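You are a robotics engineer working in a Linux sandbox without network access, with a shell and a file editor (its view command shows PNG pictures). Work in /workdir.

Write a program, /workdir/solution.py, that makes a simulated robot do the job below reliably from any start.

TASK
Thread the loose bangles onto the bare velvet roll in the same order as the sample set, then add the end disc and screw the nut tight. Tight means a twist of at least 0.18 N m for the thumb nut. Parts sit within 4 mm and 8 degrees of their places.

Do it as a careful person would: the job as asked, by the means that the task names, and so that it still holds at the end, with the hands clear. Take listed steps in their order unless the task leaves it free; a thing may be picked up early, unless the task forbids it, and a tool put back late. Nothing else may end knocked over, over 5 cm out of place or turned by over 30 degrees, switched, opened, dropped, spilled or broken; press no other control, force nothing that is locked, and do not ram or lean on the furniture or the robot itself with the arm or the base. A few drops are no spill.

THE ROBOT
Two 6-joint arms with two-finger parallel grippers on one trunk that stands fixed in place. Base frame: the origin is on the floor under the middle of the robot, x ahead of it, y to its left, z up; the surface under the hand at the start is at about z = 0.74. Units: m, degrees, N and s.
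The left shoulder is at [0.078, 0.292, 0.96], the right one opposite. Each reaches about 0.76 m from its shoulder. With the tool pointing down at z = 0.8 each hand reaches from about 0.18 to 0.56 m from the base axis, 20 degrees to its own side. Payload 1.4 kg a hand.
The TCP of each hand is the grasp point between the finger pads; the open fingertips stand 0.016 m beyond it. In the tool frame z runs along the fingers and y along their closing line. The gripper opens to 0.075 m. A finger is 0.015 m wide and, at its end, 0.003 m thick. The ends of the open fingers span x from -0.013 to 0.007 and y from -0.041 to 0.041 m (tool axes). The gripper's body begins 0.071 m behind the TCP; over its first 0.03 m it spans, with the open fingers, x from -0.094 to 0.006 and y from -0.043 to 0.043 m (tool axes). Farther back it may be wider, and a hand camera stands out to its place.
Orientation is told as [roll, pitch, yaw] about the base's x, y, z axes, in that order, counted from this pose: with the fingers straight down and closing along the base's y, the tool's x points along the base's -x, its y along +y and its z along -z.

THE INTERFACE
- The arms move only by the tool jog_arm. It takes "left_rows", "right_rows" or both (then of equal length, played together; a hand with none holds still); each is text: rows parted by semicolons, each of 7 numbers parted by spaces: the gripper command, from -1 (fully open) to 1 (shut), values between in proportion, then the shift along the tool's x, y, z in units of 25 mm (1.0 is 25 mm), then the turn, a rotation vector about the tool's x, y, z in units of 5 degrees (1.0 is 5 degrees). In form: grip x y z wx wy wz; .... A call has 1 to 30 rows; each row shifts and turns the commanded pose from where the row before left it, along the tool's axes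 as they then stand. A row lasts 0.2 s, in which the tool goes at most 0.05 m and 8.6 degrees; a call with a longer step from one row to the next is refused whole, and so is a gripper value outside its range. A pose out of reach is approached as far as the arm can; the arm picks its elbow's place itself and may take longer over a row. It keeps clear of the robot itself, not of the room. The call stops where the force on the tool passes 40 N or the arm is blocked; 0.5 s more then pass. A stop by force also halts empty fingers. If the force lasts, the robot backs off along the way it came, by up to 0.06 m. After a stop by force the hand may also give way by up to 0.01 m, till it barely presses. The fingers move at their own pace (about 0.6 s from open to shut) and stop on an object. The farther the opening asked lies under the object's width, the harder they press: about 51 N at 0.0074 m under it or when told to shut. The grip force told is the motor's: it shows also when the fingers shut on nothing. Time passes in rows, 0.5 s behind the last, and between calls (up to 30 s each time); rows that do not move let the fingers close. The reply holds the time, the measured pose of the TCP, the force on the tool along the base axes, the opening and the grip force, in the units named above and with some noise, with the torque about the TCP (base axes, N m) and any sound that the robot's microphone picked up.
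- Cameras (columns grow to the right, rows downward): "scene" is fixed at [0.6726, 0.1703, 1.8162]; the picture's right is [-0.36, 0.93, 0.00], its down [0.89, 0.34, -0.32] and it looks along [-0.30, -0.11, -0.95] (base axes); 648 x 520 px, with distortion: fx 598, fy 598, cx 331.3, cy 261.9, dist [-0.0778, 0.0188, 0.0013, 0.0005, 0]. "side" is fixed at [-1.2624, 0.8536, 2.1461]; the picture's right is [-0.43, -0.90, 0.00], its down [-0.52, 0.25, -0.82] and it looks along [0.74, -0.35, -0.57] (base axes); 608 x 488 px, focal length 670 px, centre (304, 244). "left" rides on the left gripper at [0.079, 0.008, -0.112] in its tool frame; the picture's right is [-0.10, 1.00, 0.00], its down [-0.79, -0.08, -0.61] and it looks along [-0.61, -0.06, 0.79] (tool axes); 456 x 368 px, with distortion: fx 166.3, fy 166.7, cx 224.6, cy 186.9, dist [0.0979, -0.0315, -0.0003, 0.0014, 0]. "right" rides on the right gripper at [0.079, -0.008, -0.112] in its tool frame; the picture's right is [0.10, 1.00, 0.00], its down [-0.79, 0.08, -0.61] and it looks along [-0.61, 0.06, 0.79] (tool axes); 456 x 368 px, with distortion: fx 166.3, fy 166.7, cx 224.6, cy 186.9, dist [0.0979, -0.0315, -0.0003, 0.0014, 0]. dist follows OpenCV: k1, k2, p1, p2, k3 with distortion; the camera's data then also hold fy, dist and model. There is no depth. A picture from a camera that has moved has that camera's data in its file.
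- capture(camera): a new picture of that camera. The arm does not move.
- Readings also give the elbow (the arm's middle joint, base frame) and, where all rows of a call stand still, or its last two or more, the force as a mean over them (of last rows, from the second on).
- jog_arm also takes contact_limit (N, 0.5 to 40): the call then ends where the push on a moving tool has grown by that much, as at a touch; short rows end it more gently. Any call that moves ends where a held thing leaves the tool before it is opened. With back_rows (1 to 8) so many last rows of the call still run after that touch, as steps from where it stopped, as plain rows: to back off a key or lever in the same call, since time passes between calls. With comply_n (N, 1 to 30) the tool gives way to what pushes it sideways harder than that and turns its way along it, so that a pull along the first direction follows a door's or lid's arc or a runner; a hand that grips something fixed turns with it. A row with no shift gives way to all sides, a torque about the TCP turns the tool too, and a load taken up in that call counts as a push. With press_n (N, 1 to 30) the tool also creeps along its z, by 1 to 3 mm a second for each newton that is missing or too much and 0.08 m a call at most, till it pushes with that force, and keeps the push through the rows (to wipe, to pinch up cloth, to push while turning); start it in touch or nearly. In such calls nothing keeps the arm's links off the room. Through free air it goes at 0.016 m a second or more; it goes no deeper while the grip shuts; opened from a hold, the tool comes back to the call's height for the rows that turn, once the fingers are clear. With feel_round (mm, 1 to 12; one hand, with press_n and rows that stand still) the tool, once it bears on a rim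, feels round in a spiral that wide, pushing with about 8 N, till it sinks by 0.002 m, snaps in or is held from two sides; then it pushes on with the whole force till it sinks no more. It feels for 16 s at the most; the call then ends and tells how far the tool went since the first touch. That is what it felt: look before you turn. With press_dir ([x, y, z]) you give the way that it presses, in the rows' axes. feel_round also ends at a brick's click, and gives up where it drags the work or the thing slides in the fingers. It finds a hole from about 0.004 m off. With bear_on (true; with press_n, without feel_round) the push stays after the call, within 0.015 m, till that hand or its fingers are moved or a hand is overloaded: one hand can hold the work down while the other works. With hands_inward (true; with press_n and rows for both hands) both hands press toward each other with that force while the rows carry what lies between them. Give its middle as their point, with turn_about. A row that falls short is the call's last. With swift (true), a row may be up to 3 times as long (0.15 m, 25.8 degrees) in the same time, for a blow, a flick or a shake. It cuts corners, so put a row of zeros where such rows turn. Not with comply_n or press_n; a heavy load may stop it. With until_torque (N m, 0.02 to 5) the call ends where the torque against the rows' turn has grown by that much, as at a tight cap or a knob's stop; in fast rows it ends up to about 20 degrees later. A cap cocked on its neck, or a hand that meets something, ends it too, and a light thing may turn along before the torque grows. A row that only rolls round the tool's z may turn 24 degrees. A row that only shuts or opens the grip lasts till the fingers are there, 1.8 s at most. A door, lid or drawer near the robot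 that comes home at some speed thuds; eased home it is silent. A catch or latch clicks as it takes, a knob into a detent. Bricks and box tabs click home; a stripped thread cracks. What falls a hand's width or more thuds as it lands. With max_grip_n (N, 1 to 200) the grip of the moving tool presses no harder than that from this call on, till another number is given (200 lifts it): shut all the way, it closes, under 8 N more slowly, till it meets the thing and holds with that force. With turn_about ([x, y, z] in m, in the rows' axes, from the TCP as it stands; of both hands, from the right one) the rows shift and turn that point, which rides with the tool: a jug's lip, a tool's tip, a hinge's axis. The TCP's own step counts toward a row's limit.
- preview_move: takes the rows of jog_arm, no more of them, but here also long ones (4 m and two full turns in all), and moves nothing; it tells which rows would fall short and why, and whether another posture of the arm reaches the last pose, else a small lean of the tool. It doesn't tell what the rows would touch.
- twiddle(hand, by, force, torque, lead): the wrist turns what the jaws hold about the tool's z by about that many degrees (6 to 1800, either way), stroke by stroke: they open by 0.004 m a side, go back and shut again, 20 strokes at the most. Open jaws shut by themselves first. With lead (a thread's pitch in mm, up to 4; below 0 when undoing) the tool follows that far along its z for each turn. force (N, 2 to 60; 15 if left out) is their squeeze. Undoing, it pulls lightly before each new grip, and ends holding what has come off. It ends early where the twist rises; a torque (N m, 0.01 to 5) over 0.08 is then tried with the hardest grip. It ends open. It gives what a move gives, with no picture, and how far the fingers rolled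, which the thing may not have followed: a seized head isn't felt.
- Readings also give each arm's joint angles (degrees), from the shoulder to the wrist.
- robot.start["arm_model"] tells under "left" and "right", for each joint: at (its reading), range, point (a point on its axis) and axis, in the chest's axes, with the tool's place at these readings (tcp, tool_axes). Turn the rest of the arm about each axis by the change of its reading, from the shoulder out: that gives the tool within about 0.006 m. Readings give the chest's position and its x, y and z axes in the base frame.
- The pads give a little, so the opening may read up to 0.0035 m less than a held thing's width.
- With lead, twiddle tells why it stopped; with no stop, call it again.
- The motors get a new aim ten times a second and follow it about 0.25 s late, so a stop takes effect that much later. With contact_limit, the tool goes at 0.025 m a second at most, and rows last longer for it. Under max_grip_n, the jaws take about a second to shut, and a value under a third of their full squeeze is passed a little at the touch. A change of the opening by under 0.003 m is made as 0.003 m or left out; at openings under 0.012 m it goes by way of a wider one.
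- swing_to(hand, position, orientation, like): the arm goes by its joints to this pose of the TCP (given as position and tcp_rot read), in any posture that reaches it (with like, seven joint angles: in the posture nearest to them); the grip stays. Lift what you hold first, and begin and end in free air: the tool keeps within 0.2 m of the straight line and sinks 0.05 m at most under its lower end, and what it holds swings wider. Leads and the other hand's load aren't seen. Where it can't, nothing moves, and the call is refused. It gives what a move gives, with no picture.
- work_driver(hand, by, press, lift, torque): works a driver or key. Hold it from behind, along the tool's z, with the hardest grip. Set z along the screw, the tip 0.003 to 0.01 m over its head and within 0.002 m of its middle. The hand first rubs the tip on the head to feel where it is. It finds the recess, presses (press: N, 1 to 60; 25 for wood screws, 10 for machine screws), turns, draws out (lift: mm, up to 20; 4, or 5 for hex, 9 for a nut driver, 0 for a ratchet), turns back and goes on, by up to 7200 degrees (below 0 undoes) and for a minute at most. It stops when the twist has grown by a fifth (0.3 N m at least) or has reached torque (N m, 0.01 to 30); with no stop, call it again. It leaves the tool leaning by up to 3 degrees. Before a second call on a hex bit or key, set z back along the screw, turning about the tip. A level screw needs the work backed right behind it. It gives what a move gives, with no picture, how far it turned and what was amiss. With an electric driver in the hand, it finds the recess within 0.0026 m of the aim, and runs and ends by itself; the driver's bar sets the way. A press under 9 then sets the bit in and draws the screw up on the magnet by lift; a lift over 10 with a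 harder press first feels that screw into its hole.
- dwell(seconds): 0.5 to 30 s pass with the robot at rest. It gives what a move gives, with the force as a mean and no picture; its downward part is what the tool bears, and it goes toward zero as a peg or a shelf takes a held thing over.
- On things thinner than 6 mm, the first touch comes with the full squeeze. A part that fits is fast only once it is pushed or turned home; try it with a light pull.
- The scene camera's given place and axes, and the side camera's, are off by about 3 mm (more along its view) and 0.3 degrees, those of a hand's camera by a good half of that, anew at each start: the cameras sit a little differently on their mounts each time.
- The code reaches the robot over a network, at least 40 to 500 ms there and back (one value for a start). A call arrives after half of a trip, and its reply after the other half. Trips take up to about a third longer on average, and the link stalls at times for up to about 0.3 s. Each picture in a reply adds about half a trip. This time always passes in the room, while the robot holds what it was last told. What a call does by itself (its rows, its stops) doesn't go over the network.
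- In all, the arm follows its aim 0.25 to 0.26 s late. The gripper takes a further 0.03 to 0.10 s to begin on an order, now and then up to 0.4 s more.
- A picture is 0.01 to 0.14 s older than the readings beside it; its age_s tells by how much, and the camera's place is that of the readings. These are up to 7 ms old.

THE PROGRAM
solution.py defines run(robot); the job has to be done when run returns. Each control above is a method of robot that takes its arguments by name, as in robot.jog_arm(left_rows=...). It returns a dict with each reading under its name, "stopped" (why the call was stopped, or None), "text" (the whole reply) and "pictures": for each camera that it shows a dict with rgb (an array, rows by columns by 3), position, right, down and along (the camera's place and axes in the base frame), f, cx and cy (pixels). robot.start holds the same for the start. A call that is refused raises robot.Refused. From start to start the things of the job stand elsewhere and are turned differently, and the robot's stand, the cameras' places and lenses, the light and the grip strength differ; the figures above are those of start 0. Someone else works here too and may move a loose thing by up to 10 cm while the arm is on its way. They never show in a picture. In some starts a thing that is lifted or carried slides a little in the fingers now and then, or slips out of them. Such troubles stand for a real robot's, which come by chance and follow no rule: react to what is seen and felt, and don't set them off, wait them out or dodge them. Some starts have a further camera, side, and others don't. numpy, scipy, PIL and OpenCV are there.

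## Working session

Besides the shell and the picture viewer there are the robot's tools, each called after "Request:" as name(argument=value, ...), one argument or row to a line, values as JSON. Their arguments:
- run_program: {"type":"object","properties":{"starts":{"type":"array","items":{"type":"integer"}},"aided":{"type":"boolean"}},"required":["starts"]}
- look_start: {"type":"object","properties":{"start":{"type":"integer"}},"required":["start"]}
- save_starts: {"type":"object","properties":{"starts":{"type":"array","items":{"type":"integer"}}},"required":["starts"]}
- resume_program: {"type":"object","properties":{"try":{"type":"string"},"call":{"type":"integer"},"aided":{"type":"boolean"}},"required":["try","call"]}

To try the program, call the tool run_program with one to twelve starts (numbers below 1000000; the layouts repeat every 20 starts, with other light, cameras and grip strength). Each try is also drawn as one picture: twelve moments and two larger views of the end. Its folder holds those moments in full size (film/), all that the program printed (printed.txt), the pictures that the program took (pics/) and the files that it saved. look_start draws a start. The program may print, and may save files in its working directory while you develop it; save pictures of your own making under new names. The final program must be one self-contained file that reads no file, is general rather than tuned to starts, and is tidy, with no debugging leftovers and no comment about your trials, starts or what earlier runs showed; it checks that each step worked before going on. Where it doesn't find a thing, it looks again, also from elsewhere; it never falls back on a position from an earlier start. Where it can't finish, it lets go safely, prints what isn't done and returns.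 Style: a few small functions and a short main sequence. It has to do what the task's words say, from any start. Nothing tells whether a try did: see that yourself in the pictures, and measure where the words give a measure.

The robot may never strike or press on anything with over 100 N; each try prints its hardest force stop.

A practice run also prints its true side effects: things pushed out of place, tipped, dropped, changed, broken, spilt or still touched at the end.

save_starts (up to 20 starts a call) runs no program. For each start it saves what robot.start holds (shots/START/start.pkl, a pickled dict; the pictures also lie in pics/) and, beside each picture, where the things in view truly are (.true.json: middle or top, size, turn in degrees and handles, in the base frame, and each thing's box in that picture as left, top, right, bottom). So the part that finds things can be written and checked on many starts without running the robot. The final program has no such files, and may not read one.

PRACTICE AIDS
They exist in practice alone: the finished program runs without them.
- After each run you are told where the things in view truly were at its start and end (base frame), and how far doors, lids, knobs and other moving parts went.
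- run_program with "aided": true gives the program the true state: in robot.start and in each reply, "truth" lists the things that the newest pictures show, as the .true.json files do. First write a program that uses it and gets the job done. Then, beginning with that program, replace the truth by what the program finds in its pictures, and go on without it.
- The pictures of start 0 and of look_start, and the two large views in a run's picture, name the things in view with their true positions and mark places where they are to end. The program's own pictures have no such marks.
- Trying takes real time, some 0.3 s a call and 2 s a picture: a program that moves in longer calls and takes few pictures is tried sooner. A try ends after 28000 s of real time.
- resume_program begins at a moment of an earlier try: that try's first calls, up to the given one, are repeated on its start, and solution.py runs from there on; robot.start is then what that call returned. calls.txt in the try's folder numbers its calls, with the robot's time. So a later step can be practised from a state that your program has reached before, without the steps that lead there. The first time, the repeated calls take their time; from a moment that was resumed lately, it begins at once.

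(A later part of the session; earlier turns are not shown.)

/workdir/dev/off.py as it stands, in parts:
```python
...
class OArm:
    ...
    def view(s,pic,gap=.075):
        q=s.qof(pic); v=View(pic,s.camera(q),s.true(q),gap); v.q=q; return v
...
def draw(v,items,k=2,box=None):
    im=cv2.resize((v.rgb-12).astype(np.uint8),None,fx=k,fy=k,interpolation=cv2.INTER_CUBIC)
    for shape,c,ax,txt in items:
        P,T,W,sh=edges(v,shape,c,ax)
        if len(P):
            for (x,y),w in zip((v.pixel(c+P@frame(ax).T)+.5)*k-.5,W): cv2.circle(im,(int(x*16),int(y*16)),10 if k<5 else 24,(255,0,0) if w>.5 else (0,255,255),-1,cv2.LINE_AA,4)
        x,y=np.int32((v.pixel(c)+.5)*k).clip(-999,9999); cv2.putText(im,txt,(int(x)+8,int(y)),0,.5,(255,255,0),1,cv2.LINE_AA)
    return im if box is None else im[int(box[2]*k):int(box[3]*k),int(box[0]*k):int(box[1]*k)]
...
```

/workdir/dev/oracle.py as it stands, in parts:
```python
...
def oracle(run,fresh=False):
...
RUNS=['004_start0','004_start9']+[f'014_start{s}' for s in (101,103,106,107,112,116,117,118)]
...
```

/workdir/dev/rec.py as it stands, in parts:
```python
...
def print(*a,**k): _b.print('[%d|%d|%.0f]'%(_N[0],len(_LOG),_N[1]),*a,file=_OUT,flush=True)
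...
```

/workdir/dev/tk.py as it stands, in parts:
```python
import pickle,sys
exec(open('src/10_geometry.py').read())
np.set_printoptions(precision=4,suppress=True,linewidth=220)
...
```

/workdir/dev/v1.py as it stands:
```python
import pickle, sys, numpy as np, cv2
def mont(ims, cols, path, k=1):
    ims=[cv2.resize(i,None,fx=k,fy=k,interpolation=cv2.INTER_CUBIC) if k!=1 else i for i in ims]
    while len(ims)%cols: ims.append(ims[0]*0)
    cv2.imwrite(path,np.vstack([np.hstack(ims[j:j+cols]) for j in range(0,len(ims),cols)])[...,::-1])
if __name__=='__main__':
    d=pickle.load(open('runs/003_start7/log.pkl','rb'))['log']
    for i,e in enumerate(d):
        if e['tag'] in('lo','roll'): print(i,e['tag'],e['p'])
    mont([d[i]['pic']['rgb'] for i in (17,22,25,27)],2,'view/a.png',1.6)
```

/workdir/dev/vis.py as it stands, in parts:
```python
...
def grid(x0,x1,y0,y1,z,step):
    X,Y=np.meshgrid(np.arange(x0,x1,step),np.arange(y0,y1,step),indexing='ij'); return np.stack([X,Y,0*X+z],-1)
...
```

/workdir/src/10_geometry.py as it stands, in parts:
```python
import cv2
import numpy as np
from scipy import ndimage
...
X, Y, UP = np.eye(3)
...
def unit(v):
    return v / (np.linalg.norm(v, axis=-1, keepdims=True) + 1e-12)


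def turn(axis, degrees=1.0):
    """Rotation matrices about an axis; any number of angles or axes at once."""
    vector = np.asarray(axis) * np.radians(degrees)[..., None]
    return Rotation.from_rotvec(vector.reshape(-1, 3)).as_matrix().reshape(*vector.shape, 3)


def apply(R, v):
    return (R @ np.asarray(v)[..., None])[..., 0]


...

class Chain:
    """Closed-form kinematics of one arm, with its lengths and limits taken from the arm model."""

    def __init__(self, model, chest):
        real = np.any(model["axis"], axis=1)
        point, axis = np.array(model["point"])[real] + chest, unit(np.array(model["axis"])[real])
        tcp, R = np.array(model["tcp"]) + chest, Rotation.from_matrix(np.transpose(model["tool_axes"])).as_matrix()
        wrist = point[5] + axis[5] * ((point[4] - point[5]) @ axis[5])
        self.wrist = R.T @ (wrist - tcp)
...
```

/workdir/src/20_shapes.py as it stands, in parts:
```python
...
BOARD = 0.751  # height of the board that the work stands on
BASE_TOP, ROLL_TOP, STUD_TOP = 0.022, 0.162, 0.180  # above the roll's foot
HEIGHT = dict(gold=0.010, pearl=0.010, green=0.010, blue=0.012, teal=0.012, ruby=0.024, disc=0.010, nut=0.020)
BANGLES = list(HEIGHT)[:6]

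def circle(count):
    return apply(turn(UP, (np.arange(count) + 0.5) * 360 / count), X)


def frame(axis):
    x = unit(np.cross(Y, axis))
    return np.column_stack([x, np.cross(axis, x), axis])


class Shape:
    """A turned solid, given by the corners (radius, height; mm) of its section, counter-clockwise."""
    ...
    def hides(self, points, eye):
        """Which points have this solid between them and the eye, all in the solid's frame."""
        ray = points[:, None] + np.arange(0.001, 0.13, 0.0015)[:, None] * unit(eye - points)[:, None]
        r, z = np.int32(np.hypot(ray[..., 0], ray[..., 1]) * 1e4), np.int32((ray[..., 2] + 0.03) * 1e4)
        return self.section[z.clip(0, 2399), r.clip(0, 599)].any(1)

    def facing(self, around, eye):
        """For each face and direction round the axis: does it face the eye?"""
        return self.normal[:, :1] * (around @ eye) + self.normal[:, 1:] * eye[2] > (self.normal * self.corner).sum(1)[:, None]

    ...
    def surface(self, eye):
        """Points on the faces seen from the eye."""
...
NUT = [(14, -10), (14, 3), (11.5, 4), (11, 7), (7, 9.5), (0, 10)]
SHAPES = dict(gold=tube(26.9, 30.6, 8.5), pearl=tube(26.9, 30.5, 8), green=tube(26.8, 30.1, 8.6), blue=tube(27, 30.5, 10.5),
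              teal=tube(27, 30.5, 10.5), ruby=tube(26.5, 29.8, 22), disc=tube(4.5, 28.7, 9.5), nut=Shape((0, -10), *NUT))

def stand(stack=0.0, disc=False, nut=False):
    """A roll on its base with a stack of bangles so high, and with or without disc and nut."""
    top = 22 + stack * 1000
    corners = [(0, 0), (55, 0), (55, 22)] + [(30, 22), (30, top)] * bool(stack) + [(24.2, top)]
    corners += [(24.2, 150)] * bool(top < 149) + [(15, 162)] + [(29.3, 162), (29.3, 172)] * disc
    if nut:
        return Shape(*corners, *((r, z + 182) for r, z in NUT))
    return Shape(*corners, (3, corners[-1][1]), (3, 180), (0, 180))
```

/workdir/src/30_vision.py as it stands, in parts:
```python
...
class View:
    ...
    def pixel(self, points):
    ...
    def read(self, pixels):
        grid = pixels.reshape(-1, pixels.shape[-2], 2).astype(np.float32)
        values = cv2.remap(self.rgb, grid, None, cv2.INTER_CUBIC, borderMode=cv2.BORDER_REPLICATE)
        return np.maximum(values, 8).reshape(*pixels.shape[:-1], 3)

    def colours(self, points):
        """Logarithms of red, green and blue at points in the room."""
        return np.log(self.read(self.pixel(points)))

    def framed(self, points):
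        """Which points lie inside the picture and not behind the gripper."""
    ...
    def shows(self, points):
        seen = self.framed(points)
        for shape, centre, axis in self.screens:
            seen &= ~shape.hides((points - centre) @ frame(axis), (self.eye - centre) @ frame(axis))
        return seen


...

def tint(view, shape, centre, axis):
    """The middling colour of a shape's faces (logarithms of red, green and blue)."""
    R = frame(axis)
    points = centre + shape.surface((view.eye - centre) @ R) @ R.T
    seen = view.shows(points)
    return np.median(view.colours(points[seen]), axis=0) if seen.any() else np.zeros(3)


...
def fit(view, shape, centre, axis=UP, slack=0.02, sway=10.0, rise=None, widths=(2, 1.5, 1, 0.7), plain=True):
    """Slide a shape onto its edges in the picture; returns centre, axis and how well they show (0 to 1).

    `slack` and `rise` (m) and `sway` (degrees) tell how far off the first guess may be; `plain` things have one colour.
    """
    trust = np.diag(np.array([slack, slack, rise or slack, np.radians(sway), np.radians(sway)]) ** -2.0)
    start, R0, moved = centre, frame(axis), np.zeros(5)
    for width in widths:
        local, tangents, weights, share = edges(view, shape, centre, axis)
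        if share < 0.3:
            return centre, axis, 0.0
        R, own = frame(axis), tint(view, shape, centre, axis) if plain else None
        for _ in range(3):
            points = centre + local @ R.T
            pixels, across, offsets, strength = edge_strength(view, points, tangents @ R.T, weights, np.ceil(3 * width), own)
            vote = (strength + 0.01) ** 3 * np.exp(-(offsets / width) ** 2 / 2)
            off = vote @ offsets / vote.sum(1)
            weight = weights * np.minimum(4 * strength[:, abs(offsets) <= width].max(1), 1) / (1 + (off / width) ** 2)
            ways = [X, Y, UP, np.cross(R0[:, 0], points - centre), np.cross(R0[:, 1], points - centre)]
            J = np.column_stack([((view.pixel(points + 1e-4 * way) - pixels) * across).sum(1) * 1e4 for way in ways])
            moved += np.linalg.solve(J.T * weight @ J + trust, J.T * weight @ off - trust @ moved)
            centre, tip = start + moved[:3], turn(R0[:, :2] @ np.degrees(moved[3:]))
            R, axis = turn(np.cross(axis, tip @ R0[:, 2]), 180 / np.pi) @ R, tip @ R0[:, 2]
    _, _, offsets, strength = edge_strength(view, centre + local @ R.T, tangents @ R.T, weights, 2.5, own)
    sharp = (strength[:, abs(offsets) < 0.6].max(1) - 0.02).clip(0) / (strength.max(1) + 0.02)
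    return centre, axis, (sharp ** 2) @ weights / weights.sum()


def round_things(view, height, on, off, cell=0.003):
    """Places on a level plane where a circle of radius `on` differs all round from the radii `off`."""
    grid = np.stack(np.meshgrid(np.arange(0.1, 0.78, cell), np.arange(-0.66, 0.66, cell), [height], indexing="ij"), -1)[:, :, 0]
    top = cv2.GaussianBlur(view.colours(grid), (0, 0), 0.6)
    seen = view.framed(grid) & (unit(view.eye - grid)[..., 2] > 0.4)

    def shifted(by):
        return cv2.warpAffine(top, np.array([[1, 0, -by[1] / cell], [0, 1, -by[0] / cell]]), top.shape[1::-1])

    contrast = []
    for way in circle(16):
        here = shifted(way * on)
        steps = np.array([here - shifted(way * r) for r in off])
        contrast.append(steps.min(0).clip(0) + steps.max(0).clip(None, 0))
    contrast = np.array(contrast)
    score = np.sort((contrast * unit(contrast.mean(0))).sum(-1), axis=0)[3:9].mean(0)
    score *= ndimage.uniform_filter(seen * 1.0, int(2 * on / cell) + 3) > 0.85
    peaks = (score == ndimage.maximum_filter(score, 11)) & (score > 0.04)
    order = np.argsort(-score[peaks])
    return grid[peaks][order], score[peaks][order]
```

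View /workdir/view/a.png

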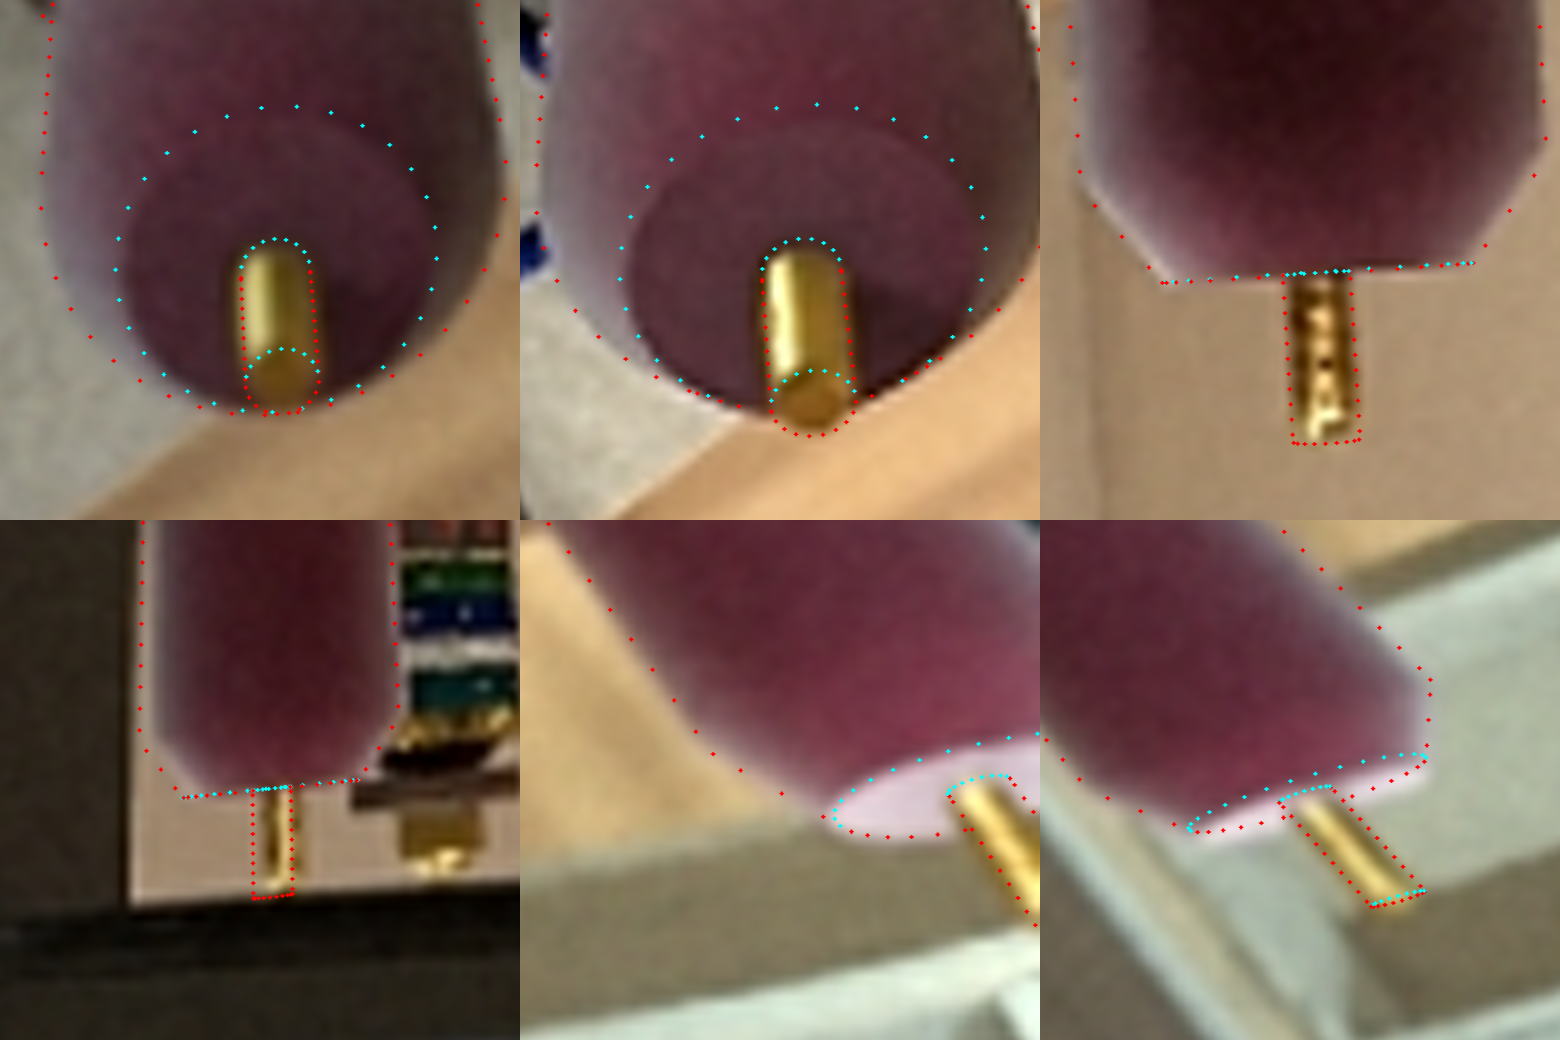

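```bash
cd /workdir
python3 - <<'E'
s=open('src/20_shapes.py').read()
s=s.replace("BASE_TOP, ROLL_TOP, STUD_TOP = 0.022, 0.162, 0.180","BASE_TOP, ROLL_TOP, STUD_TOP = 0.016, 0.161, 0.180")
a=s.index('def stand')
s=s[:a]+'''@functools.cache
def stand(*parts):
    """A roll on its base with these parts on it."""
    top = 16 + 1000 * sum(HEIGHT[kind] for kind in parts if kind in BANGLES)
    corners = [(0, 0), (55, 0), (54.7, 16)] + [(30.4, 16), (30.4, top)] * bool(parts) + [(25.8, top)]
    corners += [(25.8, 150)] * (top < 149) + [(17, 161)] + [(28.7, 161.5), (28.7, 171)] * ("disc" in parts)
    if "nut" in parts:
        return Shape(*corners, *((r, z + 181.5) for r, z in NUT))
    return Shape(*corners, (3.6, corners[-1][1]), (3.6, 179), (0, 179))


FULL = ("gold",) * 13 + ("disc", "nut")  # any finished set has this outline
'''
open('src/20_shapes.py','w').write(s)
s=open('src/10_geometry.py').read()
s=s.replace("import cv2\n","import functools\nfrom collections import Counter, namedtuple\n\nimport cv2\n")
s=s.replace('''class Chain:''','''def apart(a, b):
    """Level distance between places."""
    return np.linalg.norm((a - b)[..., :2], axis=-1)


def angle(a, b):
    return np.degrees(np.arccos(np.clip(a @ b, -1, 1)))


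class Chain:''')
open('src/10_geometry.py','w').write(s)
s=open('src/30_vision.py').read()
s=s.replace('''    order = np.argsort(-score[peaks])
    return grid[peaks][order], score[peaks][order]''','''    return grid[peaks][np.argsort(-score[peaks])]''')
s+='''

Sight = namedtuple("Sight", "kind centre axis quality")
HUES = dict(blue=108, teal=173, green=228, gold=281)  # directions from grey, by (red, blue) against green
PATTERNS = dict(green=(0.028, (0.016, 0.041)), ruby=(0.028, (0.010, 0.047)), disc=(0.019, (0.041,)), nut=(0.006, (0.024,)))


def hue(colour):
    return colour[..., [0, 2]] - colour[..., 1:2] - [0.09, -0.16]


def is_velvet(colour):
    red, blue = np.moveaxis(hue(colour), -1, 0)
    return (red > 0.05) & (blue > 0.16)


def named(view, kind, centre, axis):
    """What a thing with the outline of `kind` is, by its colour; None if it is none of the parts."""
    colour = tint(view, SHAPES[kind], centre, axis)
    around = centre + circle(16) * (0.025 if kind == "nut" else 0.045)
    lighter = (colour - np.median(view.colours(around), axis=0)).mean()
    shade = hue(colour)
    nearest = max(HUES, key=lambda name: shade @ (turn(UP, HUES[name]) @ X)[:2])
    vivid = shade @ (turn(UP, HUES[nearest]) @ X)[:2] > 0.17
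    if kind == "nut":
        return kind if vivid and nearest == "gold" else None
    if kind == "disc":
        return kind if shade[0] > 0.04 and -0.25 < shade[1] < 0.12 and lighter < -0.15 else None
    return nearest if vivid else "pearl" if lighter > -0.25 else "ruby"


def recognise(view, kind, centre, axis=UP):
    """Fit a part from about here; if its colour tells of another kind, fit that one."""
    for _ in range(2):
        centre, axis, quality = fit(view, SHAPES[kind], centre, axis, sway=1 if kind == "nut" else 12)
        name = named(view, kind, centre, axis) if quality else None
        if name in (kind, None):
            break
        kind = name
    return Sight(kind, centre, axis, quality * (name == kind))


def loose_parts(view, patterns=tuple(PATTERNS)):
    """All parts that show well in a picture."""
    sights = []
    for kind in patterns:
        for guess in round_things(view, BOARD + HEIGHT[kind] / 2 - 0.002, *PATTERNS[kind])[:16]:
            if view.shows(guess + circle(8) * 0.02).mean() > 0.6 and all(apart(guess, s.centre) > 0.04 or s.quality < 0.7 for s in sights):
                sights.append(recognise(view, kind, guess))
    found = []
    for sight in sorted(sights, key=lambda s: -s.quality):
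        if sight.quality > 0.48 and abs(sight.centre[2] - BOARD) < 0.05 and all(apart(sight.centre, s.centre) > 0.025 for s in found):
            found.append(sight)
    return found


def stands(view, parts=()):
    """The roll (carrying `parts`) and the sample set, where they show in a picture."""
    found = []
    for guess in round_things(view, BOARD + BASE_TOP - 0.004, 0.046, (0.066,))[:5]:
        for kind, shape in ("roll", stand(*parts)), ("sample", stand(*FULL)):
            centre, axis, quality = fit(view, shape, guess * [1, 1, 0] + BOARD * UP, sway=4, widths=(3, 2, 1.5, 1, 0.7), plain=False)
            side = centre + np.linspace(0.1, 0.15, 11)[:, None] * axis + 0.026 * unit((view.eye - centre) * [1, 1, 0])
            if quality > 0.45 and (is_velvet(view.colours(side)).mean() > 0.5) == (kind == "roll"):
                found.append(Sight(kind, centre, axis, quality))
    return found
'''
open('src/30_vision.py','w').write(s)
E
sed -i 's/^def hue(c).*$/def hue0(c): return c[0]-c[1],c[2]-c[1]/' dev/off.py
cat > dev/b1.py <<'E'
from oracle import *
from collections import defaultdict
st=defaultdict(lambda:[0,0]); ims=[]; t0=time.time(); n=0
for r in sys.argv[1:] or RUNS[2:]:
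    D,A,T,E=oracle(r); hits=[0]*len(T)
    for i,e in enumerate(E):
        if e['note']['tag']!='tour': continue
        v=A[e['side']].view(e['pic']); n+=1
        S=stands(v); v.screens=[(stand() if k=='roll' else stand(*FULL),c,UP) for k,c,t in T if k in('roll','sample')]
        S+=loose_parts(v)
        for s in S:
            j=min(range(len(T)),key=lambda j:apart(T[j][1],s.centre)); d=apart(T[j][1],s.centre)
            if d<.025 and T[j][0]==s.kind: hits[j]+=1; st[s.kind][0]+=1
            else:
                st[s.kind][1]+=1; x,y=np.int32(v.pixel(s.centre)); x=np.clip(x,32,424); y=np.clip(y,32,336)
                im=draw(v,[(SHAPES.get(s.kind) or stand(*FULL*(s.kind=='sample')),s.centre,s.axis,'')],2.5,(x-32,x+32,y-32,y+32)).copy(); cv2.putText(im,'%s %.2f %s'%(s.kind,s.quality,T[j][0] if d<.03 else ''),(2,12),0,.45,(255,255,0)); ims.append(im)
    print(r,' '.join('%s:%d'%(t[0],h) for t,h in zip(T,hits)))
print(dict(st),(time.time()-t0)/n)
if ims: mont(ims[:60],10,'view/a.png')
E
rm -f view/*.png; python3 dev/b1.py
```

```text
014_start101 roll:9 gold:7 teal:8 pearl:8 blue:6 green:6 ruby:3 green:5 blue:8 pearl:6 teal:4 gold:5 disc:6 nut:3 sample:8
014_start103 roll:4 gold:9 teal:9 pearl:4 blue:7 green:3 ruby:3 green:9 blue:6 pearl:3 teal:7 gold:8 disc:4 nut:7 sample:1
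014_start106 roll:8 gold:7 teal:6 pearl:7 blue:7 green:8 ruby:4 green:8 blue:7 pearl:5 teal:5 gold:7 disc:5 nut:4 sample:4
014_start107 roll:5 gold:7 teal:1 pearl:2 blue:9 green:7 ruby:4 green:4 blue:8 pearl:4 teal:5 gold:8 disc:4 nut:5 sample:3
014_start112 roll:7 gold:9 teal:4 pearl:4 blue:9 green:8 ruby:1 green:7 blue:8 pearl:3 teal:7 gold:6 disc:4 nut:6 sample:1
014_start116 roll:6 gold:7 teal:6 pearl:3 blue:6 green:5 ruby:0 green:7 blue:8 pearl:3 teal:8 gold:8 disc:4 nut:9 sample:2
014_start117 roll:11 gold:7 teal:5 pearl:7 blue:6 green:6 ruby:4 green:5 blue:7 pearl:2 teal:4 gold:7 disc:7 nut:3 sample:4
014_start118 roll:5 gold:8 teal:4 pearl:3 blue:8 green:7 ruby:4 green:4 blue:10 pearl:3 teal:7 gold:7 disc:6 nut:6 sample:1
{'roll': [55, 0], 'green': [99, 5], 'teal': [90, 0], 'blue': [120, 3], 'gold': [117, 28], 'disc': [40, 12], 'pearl': [67, 27], 'ruby': [23, 26], 'sample': [24, 19], 'nut': [43, 27]} 1.8383614520231883
```

View /workdir/view/a.png

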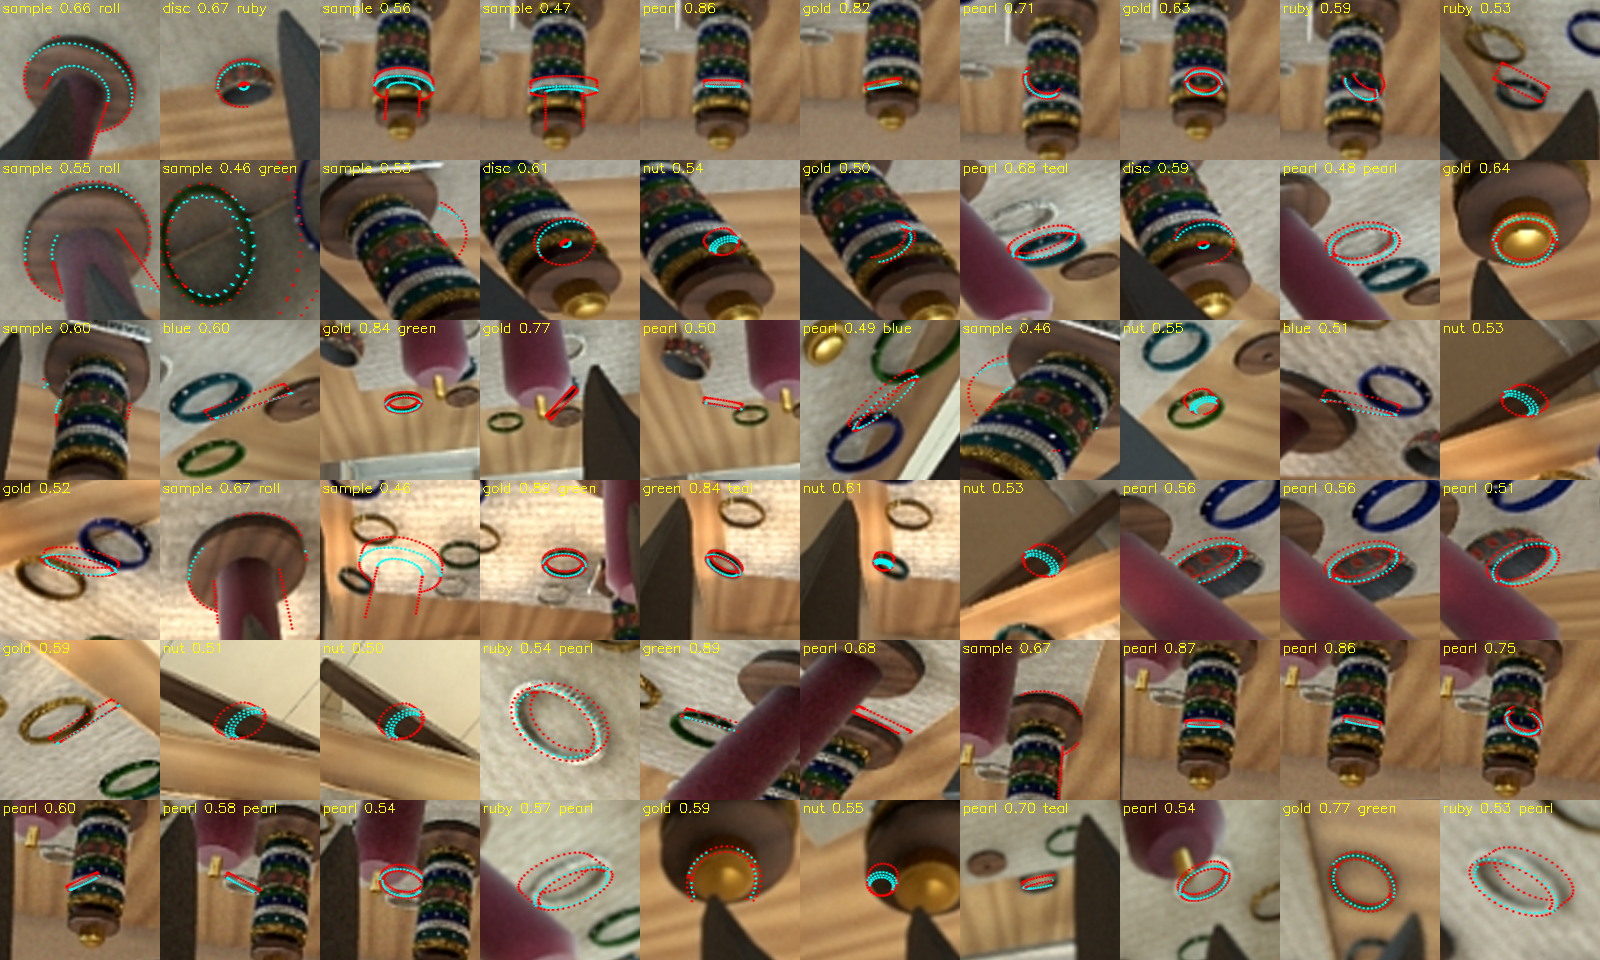

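```bash
cd /workdir && python3 - <<'E'
s=open('src/20_shapes.py').read()
a=s.index('        ray = points[:, None] + np.arange(0.001'); b=s.index('    def facing')
s=s[:a]+'''        way, (wide, high) = unit(eye - points), self.corner.max(0)
        level = np.hypot(way[:, 0], way[:, 1]) + 1e-6
        nearest = -(points * way)[:, :2].sum(1) / level ** 2
        enter = np.maximum(nearest - wide / level, 0.001)
        leave = np.minimum(nearest + wide / level, (high - points[:, 2]) / np.maximum(way[:, 2], 1e-6))
        ray = points[:, None] + np.linspace(enter, np.maximum(enter, leave), 40, axis=1)[..., None] * way[:, None]
        r, z = np.int32(np.hypot(ray[..., 0], ray[..., 1]) * 1e4), np.int32((ray[..., 2] + 0.03) * 1e4)
        return self.section[z.clip(0, 2399), r.clip(0, 599)].any(1)

'''+s[b:]
s=s.replace('''def circle(count):
    return apply(turn(UP, (np.arange(count) + 0.5) * 360 / count), X)''','''@functools.cache
def circle(count):
    return apply(turn(UP, (np.arange(count) + 0.5) * 360 / count), X)''')
open('src/20_shapes.py','w').write(s)
s=open('src/30_vision.py').read()
s=s.replace('''def tint(view, shape, centre, axis):
    """The middling colour of a shape's faces (logarithms of red, green and blue)."""
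    R = frame(axis)
    points = centre + shape.surface((view.eye - centre) @ R) @ R.T
    seen = view.shows(points)
    return np.median(view.colours(points[seen]), axis=0) if seen.any() else np.zeros(3)
''','''def tints(view, shape, centre, axis):
    """Colours found on a shape's faces, darkest first."""
    R = frame(axis)
    points = centre + shape.surface((view.eye - centre) @ R) @ R.T
    seen = view.shows(points)
    colours = view.colours(points[seen] if seen.any() else centre[None])
    return colours[np.argsort(colours.sum(1))]
''')
s=s.replace("tint(view, shape, centre, axis) if plain else None","np.median(tints(view, shape, centre, axis), axis=0) if plain else None")
s=s.replace("return centre, axis, (sharp ** 2) @ weights / weights.sum()","return centre, axis, (sharp ** 2) @ weights / weights.sum() * min(1, 0.3 + share)")
s=s.replace("ruby=(0.028, (0.010, 0.047))","ruby=(0.028, (0.05,))")
a=s.index('def named')
s=s[:a]+'''def named(view, kind, centre, axis):
    """What a thing with the outline of `kind` is, by its colour; None if it is none of the parts."""
    colours = tints(view, SHAPES[kind], centre, axis)
    ground = np.median(view.colours(centre + circle(16) * (0.025 if kind == "nut" else 0.045)), axis=0)
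    lighter = (colours[len(colours) * 3 // 4] - ground).mean()
    shade = hue(np.median(colours[:len(colours) // 2 + 1], axis=0))
    strength, nearest = max((shade @ (turn(UP, way) @ X)[:2], name) for name, way in HUES.items())
    if kind == "nut":
        return kind if strength > 0.25 and nearest == "gold" else None
    if kind == "disc":
        return kind if shade[0] > 0.04 and -0.25 < shade[1] < 0.12 and lighter < -0.1 else None
    return "pearl" if lighter > -0.1 and strength < 0.25 else nearest if strength > 0.17 else "ruby"


def recognise(view, kind, centre, axis=UP):
    """Fit a part from about here; if its colour tells of another kind, fit that one."""
    for _ in range(2):
        centre, axis, quality = fit(view, SHAPES[kind], centre, axis, sway=1 if kind == "nut" else 12)
        likely = quality and abs(centre[2] - BOARD) < 0.05 and axis[2] > 0.8 and unit(view.eye - centre) @ axis > 0.35
        name = named(view, kind, centre, axis) if likely else None
        if name in (kind, None):
            break
        kind = name
    return Sight(kind, centre, axis, quality * (name == kind))


def recognise_tilted(view, kind, centre):
    """The best fit of a part that may lie flat or aslant."""
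    axes = [UP] + list(unit(UP + 0.3 * circle(5))) * (kind != "nut")
    return max((recognise(view, kind, centre, axis) for axis in axes), key=lambda sight: sight.quality)


def loose_parts(view, patterns=tuple(PATTERNS)):
    """All parts that show well in a picture."""
    sights = []
    for kind in patterns:
        for guess in round_things(view, BOARD + HEIGHT[kind] / 2 - 0.002, *PATTERNS[kind])[:12]:
            if view.shows(guess + circle(8) * 0.02).mean() > 0.6 and all(apart(guess, s.centre) > 0.04 or s.quality < 0.7 for s in sights):
                sights.append((recognise_tilted if kind == "ruby" else recognise)(view, kind, guess))
    found = []
    for sight in sorted(sights, key=lambda s: -s.quality):
        if sight.quality > 0.48 and all(apart(sight.centre, s.centre) > 0.035 for s in found):
            found.append(sight)
    return found


def recognise_stand(view, kind, foot, parts=(), sway=4):
    """Fit the roll (carrying `parts`) or the sample set from about here; only the roll shows velvet."""
    shape = stand(*(parts if kind == "roll" else FULL))
    foot, axis, quality = fit(view, shape, foot, sway=sway, widths=(3, 2, 1.5, 1, 0.7), plain=False)
    side = foot + np.linspace(0.07, 0.145, 16)[:, None] * axis + 0.026 * unit((view.eye - foot) * [1, 1, 0])
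    seen = view.framed(side)
    likely = seen.sum() > 5 and (parts or (is_velvet(view.colours(side))[seen].mean() > 0.5) == (kind == "roll"))
    return Sight(kind, foot, axis, quality * bool(likely))


def stand_guesses(view):
    """Where a round base shows, or a nut or stud on top of a stand."""
    bases, tops = round_things(view, BOARD + 0.012, 0.046, (0.066,)), round_things(view, BOARD + 0.168, 0.02, (0.04,))
    return np.vstack([bases[:4], tops[:3]]) * [1, 1, 0] + BOARD * UP
'''
s=s.replace("seen = view.framed(grid) & (unit(view.eye - grid)[..., 2] > 0.4)","seen = view.framed(grid) & (unit(view.eye - grid)[..., 2] > 0.5)")
open('src/30_vision.py','w').write(s)
s=open('dev/b1.py').read()
s=s.replace("S=stands(v);","G=stand_guesses(v); S=[max((recognise_stand(v,k,g) for g in G),key=lambda s:s.quality) for k in('roll','sample') if len(G)]; S=[s for s in S if s.quality>.5];")
s=s.replace("hits[j]+=1; st[s.kind][0]+=1","hits[j]+=1; st[s.kind][0]+=1; Q[s.kind].append(s.quality)").replace("ims=[];","ims=[]; Q=defaultdict(list);")
s+="print({k:np.percentile(q,[10,50]).round(2).tolist() for k,q in Q.items()})\n"
open('dev/b1.py','w').write(s)
E
rm -f view/*.png; time python3 dev/b1.py
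```

```text
014_start101 roll:6 gold:7 teal:7 pearl:6 blue:6 green:6 ruby:4 green:4 blue:7 pearl:6 teal:4 gold:5 disc:3 nut:3 sample:6
014_start103 roll:4 gold:7 teal:8 pearl:4 blue:6 green:3 ruby:3 green:7 blue:6 pearl:3 teal:6 gold:8 disc:2 nut:6 sample:1
014_start106 roll:8 gold:7 teal:6 pearl:6 blue:8 green:7 ruby:4 green:7 blue:7 pearl:6 teal:5 gold:7 disc:2 nut:3 sample:2
014_start107 roll:3 gold:7 teal:2 pearl:2 blue:9 green:6 ruby:3 green:3 blue:7 pearl:4 teal:5 gold:8 disc:3 nut:3 sample:3
014_start112 roll:5 gold:9 teal:5 pearl:4 blue:9 green:7 ruby:0 green:6 blue:8 pearl:2 teal:6 gold:5 disc:3 nut:6 sample:1
014_start116 roll:4 gold:7 teal:4 pearl:2 blue:5 green:5 ruby:2 green:7 blue:8 pearl:3 teal:7 gold:7 disc:3 nut:7 sample:1
014_start117 roll:6 gold:7 teal:5 pearl:5 blue:6 green:6 ruby:3 green:5 blue:7 pearl:2 teal:4 gold:7 disc:3 nut:3 sample:4
014_start118 roll:3 gold:7 teal:4 pearl:2 blue:7 green:6 ruby:3 green:4 blue:10 pearl:2 teal:7 gold:7 disc:3 nut:5 sample:1
{'roll': [39, 0], 'green': [89, 1], 'teal': [85, 0], 'blue': [116, 1], 'gold': [112, 12], 'disc': [22, 2], 'pearl': [59, 6], 'ruby': [22, 21], 'nut': [36, 3], 'sample': [19, 1]} 1.9964004705349605
{'roll': [0.6, 0.71], 'green': [0.78, 0.83], 'teal': [0.77, 0.81], 'blue': [0.79, 0.83], 'gold': [0.71, 0.77], 'disc': [0.64, 0.74], 'pearl': [0.54, 0.69], 'ruby': [0.61, 0.7], 'nut': [0.57, 0.68], 'sample': [0.51, 0.59]}
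real	3m12.137s
user	3m13.761s
sys	0m5.939s
```

View /workdir/view/a.png

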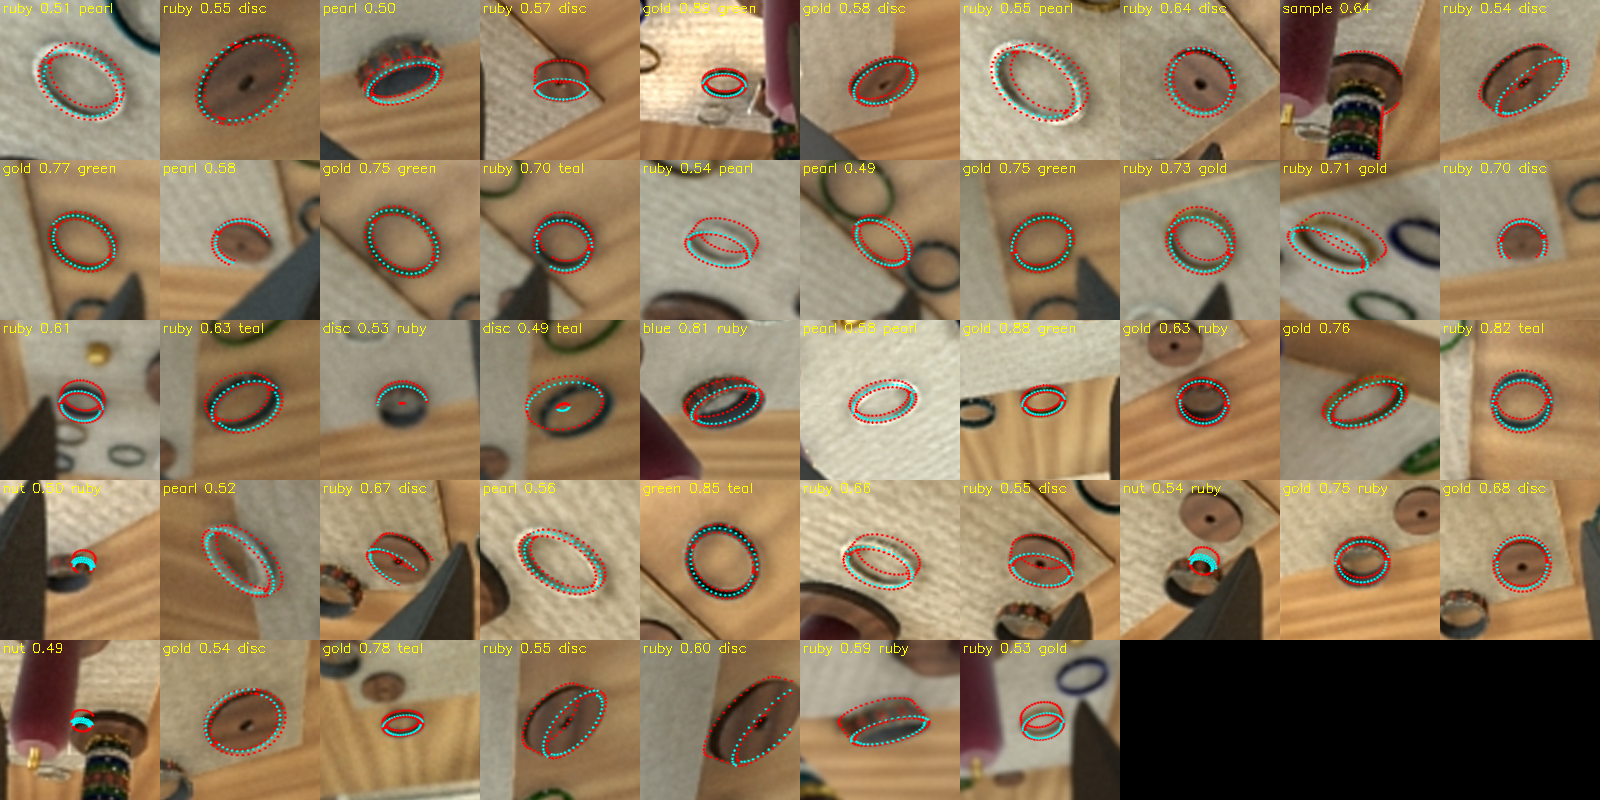

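```bash
cd /workdir && python3 - <<'E'
s=open('src/30_vision.py').read()
a=s.index('def named'); b=s.index('def recognise(')
s=s[:a]+'''def named(view, kind, centre, axis):
    """What a thing with the outline of `kind` is, by its colour; None if it is none of the parts."""
    colours = tints(view, SHAPES[kind], centre, axis)
    dark, light = np.median(colours[:len(colours) // 2 + 1], axis=0), colours[len(colours) * 3 // 4]
    ground = np.median(view.colours(centre + circle(16) * (0.025 if kind == "nut" else 0.045)), axis=0)
    shade = hue(dark) - hue(ground) * min(0.7, np.exp((dark - ground).mean())) * (kind in BANGLES)  # blur mixes the ground in
    strength, nearest = max((shade @ (turn(UP, way) @ X)[:2], name) for name, way in HUES.items())
    if kind == "nut":
        return kind if strength > 0.25 and nearest == "gold" else None
    inside = np.median(view.colours(centre + circle(12) @ frame(axis).T * 0.01), axis=0)
    solid = np.linalg.norm(inside - light) < 0.5 * np.linalg.norm(inside - ground)
    brown = hue(light)[0] > 0.06 and -0.3 < hue(light)[1] < 0.12 and (light - ground).mean() < -0.1
    if solid and brown:
        return "disc"
    if strength > 0.15 and (dark - ground).mean() < -0.2:
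        return nearest
    return "ruby" if (dark - ground).mean() < -0.5 else "pearl" if (light - ground).mean() > -0.1 else None


'''+s[b:]
s=s.replace("sight.quality > 0.48 and","sight.quality > 0.52 and")
open('src/30_vision.py','w').write(s)
E
rm -f view/*.png; (python3 dev/b1.py 014_start101 014_start103 014_start106 014_start107 > /tmp/o1; cp view/a.png view/b.png) & sed 's#view/a.png#view/c.png#' dev/b1.py > dev/b1b.py; python3 dev/b1b.py 014_start112 014_start116 014_start117 014_start118; wait; cat /tmp/o1; python3 -c "
import cv2,numpy as np
cv2.imwrite('view/a.png',np.vstack([cv2.imread('view/b.png'),cv2.imread('view/c.png')]))"
```

```text
014_start112 roll:5 gold:9 teal:5 pearl:4 blue:9 green:7 ruby:1 green:6 blue:8 pearl:2 teal:6 gold:5 disc:3 nut:6 sample:1
014_start116 roll:4 gold:7 teal:6 pearl:2 blue:6 green:5 ruby:1 green:7 blue:8 pearl:2 teal:8 gold:7 disc:3 nut:7 sample:1
014_start117 roll:6 gold:7 teal:6 pearl:5 blue:6 green:6 ruby:3 green:5 blue:7 pearl:1 teal:4 gold:7 disc:7 nut:3 sample:4
014_start118 roll:3 gold:7 teal:4 pearl:2 blue:7 green:6 ruby:2 green:4 blue:10 pearl:2 teal:7 gold:7 disc:5 nut:5 sample:1
{'roll': [18, 0], 'gold': [56, 1], 'teal': [46, 0], 'blue': [61, 1], 'green': [46, 0], 'disc': [18, 3], 'nut': [21, 1], 'ruby': [7, 2], 'pearl': [20, 2], 'sample': [7, 0]} 2.2287355413039527
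{'roll': [0.62, 0.7], 'gold': [0.7, 0.77], 'teal': [0.75, 0.81], 'blue': [0.79, 0.84], 'green': [0.77, 0.82], 'disc': [0.69, 0.8], 'nut': [0.63, 0.68], 'ruby': [0.61, 0.66], 'pearl': [0.65, 0.72], 'sample': [0.56, 0.59]}
014_start101 roll:6 gold:7 teal:7 pearl:6 blue:6 green:6 ruby:3 green:4 blue:7 pearl:6 teal:4 gold:5 disc:5 nut:3 sample:6
014_start103 roll:4 gold:7 teal:8 pearl:4 blue:7 green:3 ruby:2 green:7 blue:6 pearl:3 teal:7 gold:8 disc:4 nut:5 sample:1
014_start106 roll:8 gold:7 teal:6 pearl:6 blue:8 green:7 ruby:3 green:7 blue:7 pearl:7 teal:5 gold:7 disc:5 nut:3 sample:2
014_start107 roll:3 gold:8 teal:3 pearl:2 blue:9 green:6 ruby:3 green:6 blue:7 pearl:3 teal:5 gold:9 disc:2 nut:3 sample:3
{'roll': [21, 0], 'green': [46, 0], 'teal': [45, 1], 'blue': [57, 3], 'disc': [16, 1], 'gold': [58, 2], 'pearl': [37, 2], 'ruby': [11, 3], 'nut': [14, 0], 'sample': [12, 1]} 2.2002323269844055
{'roll': [0.6, 0.72], 'green': [0.78, 0.84], 'teal': [0.77, 0.81], 'blue': [0.79, 0.83], 'disc': [0.63, 0.78], 'gold': [0.73, 0.77], 'pearl': [0.54, 0.69], 'ruby': [0.61, 0.67], 'nut': [0.56, 0.68], 'sample': [0.5, 0.55]}
```

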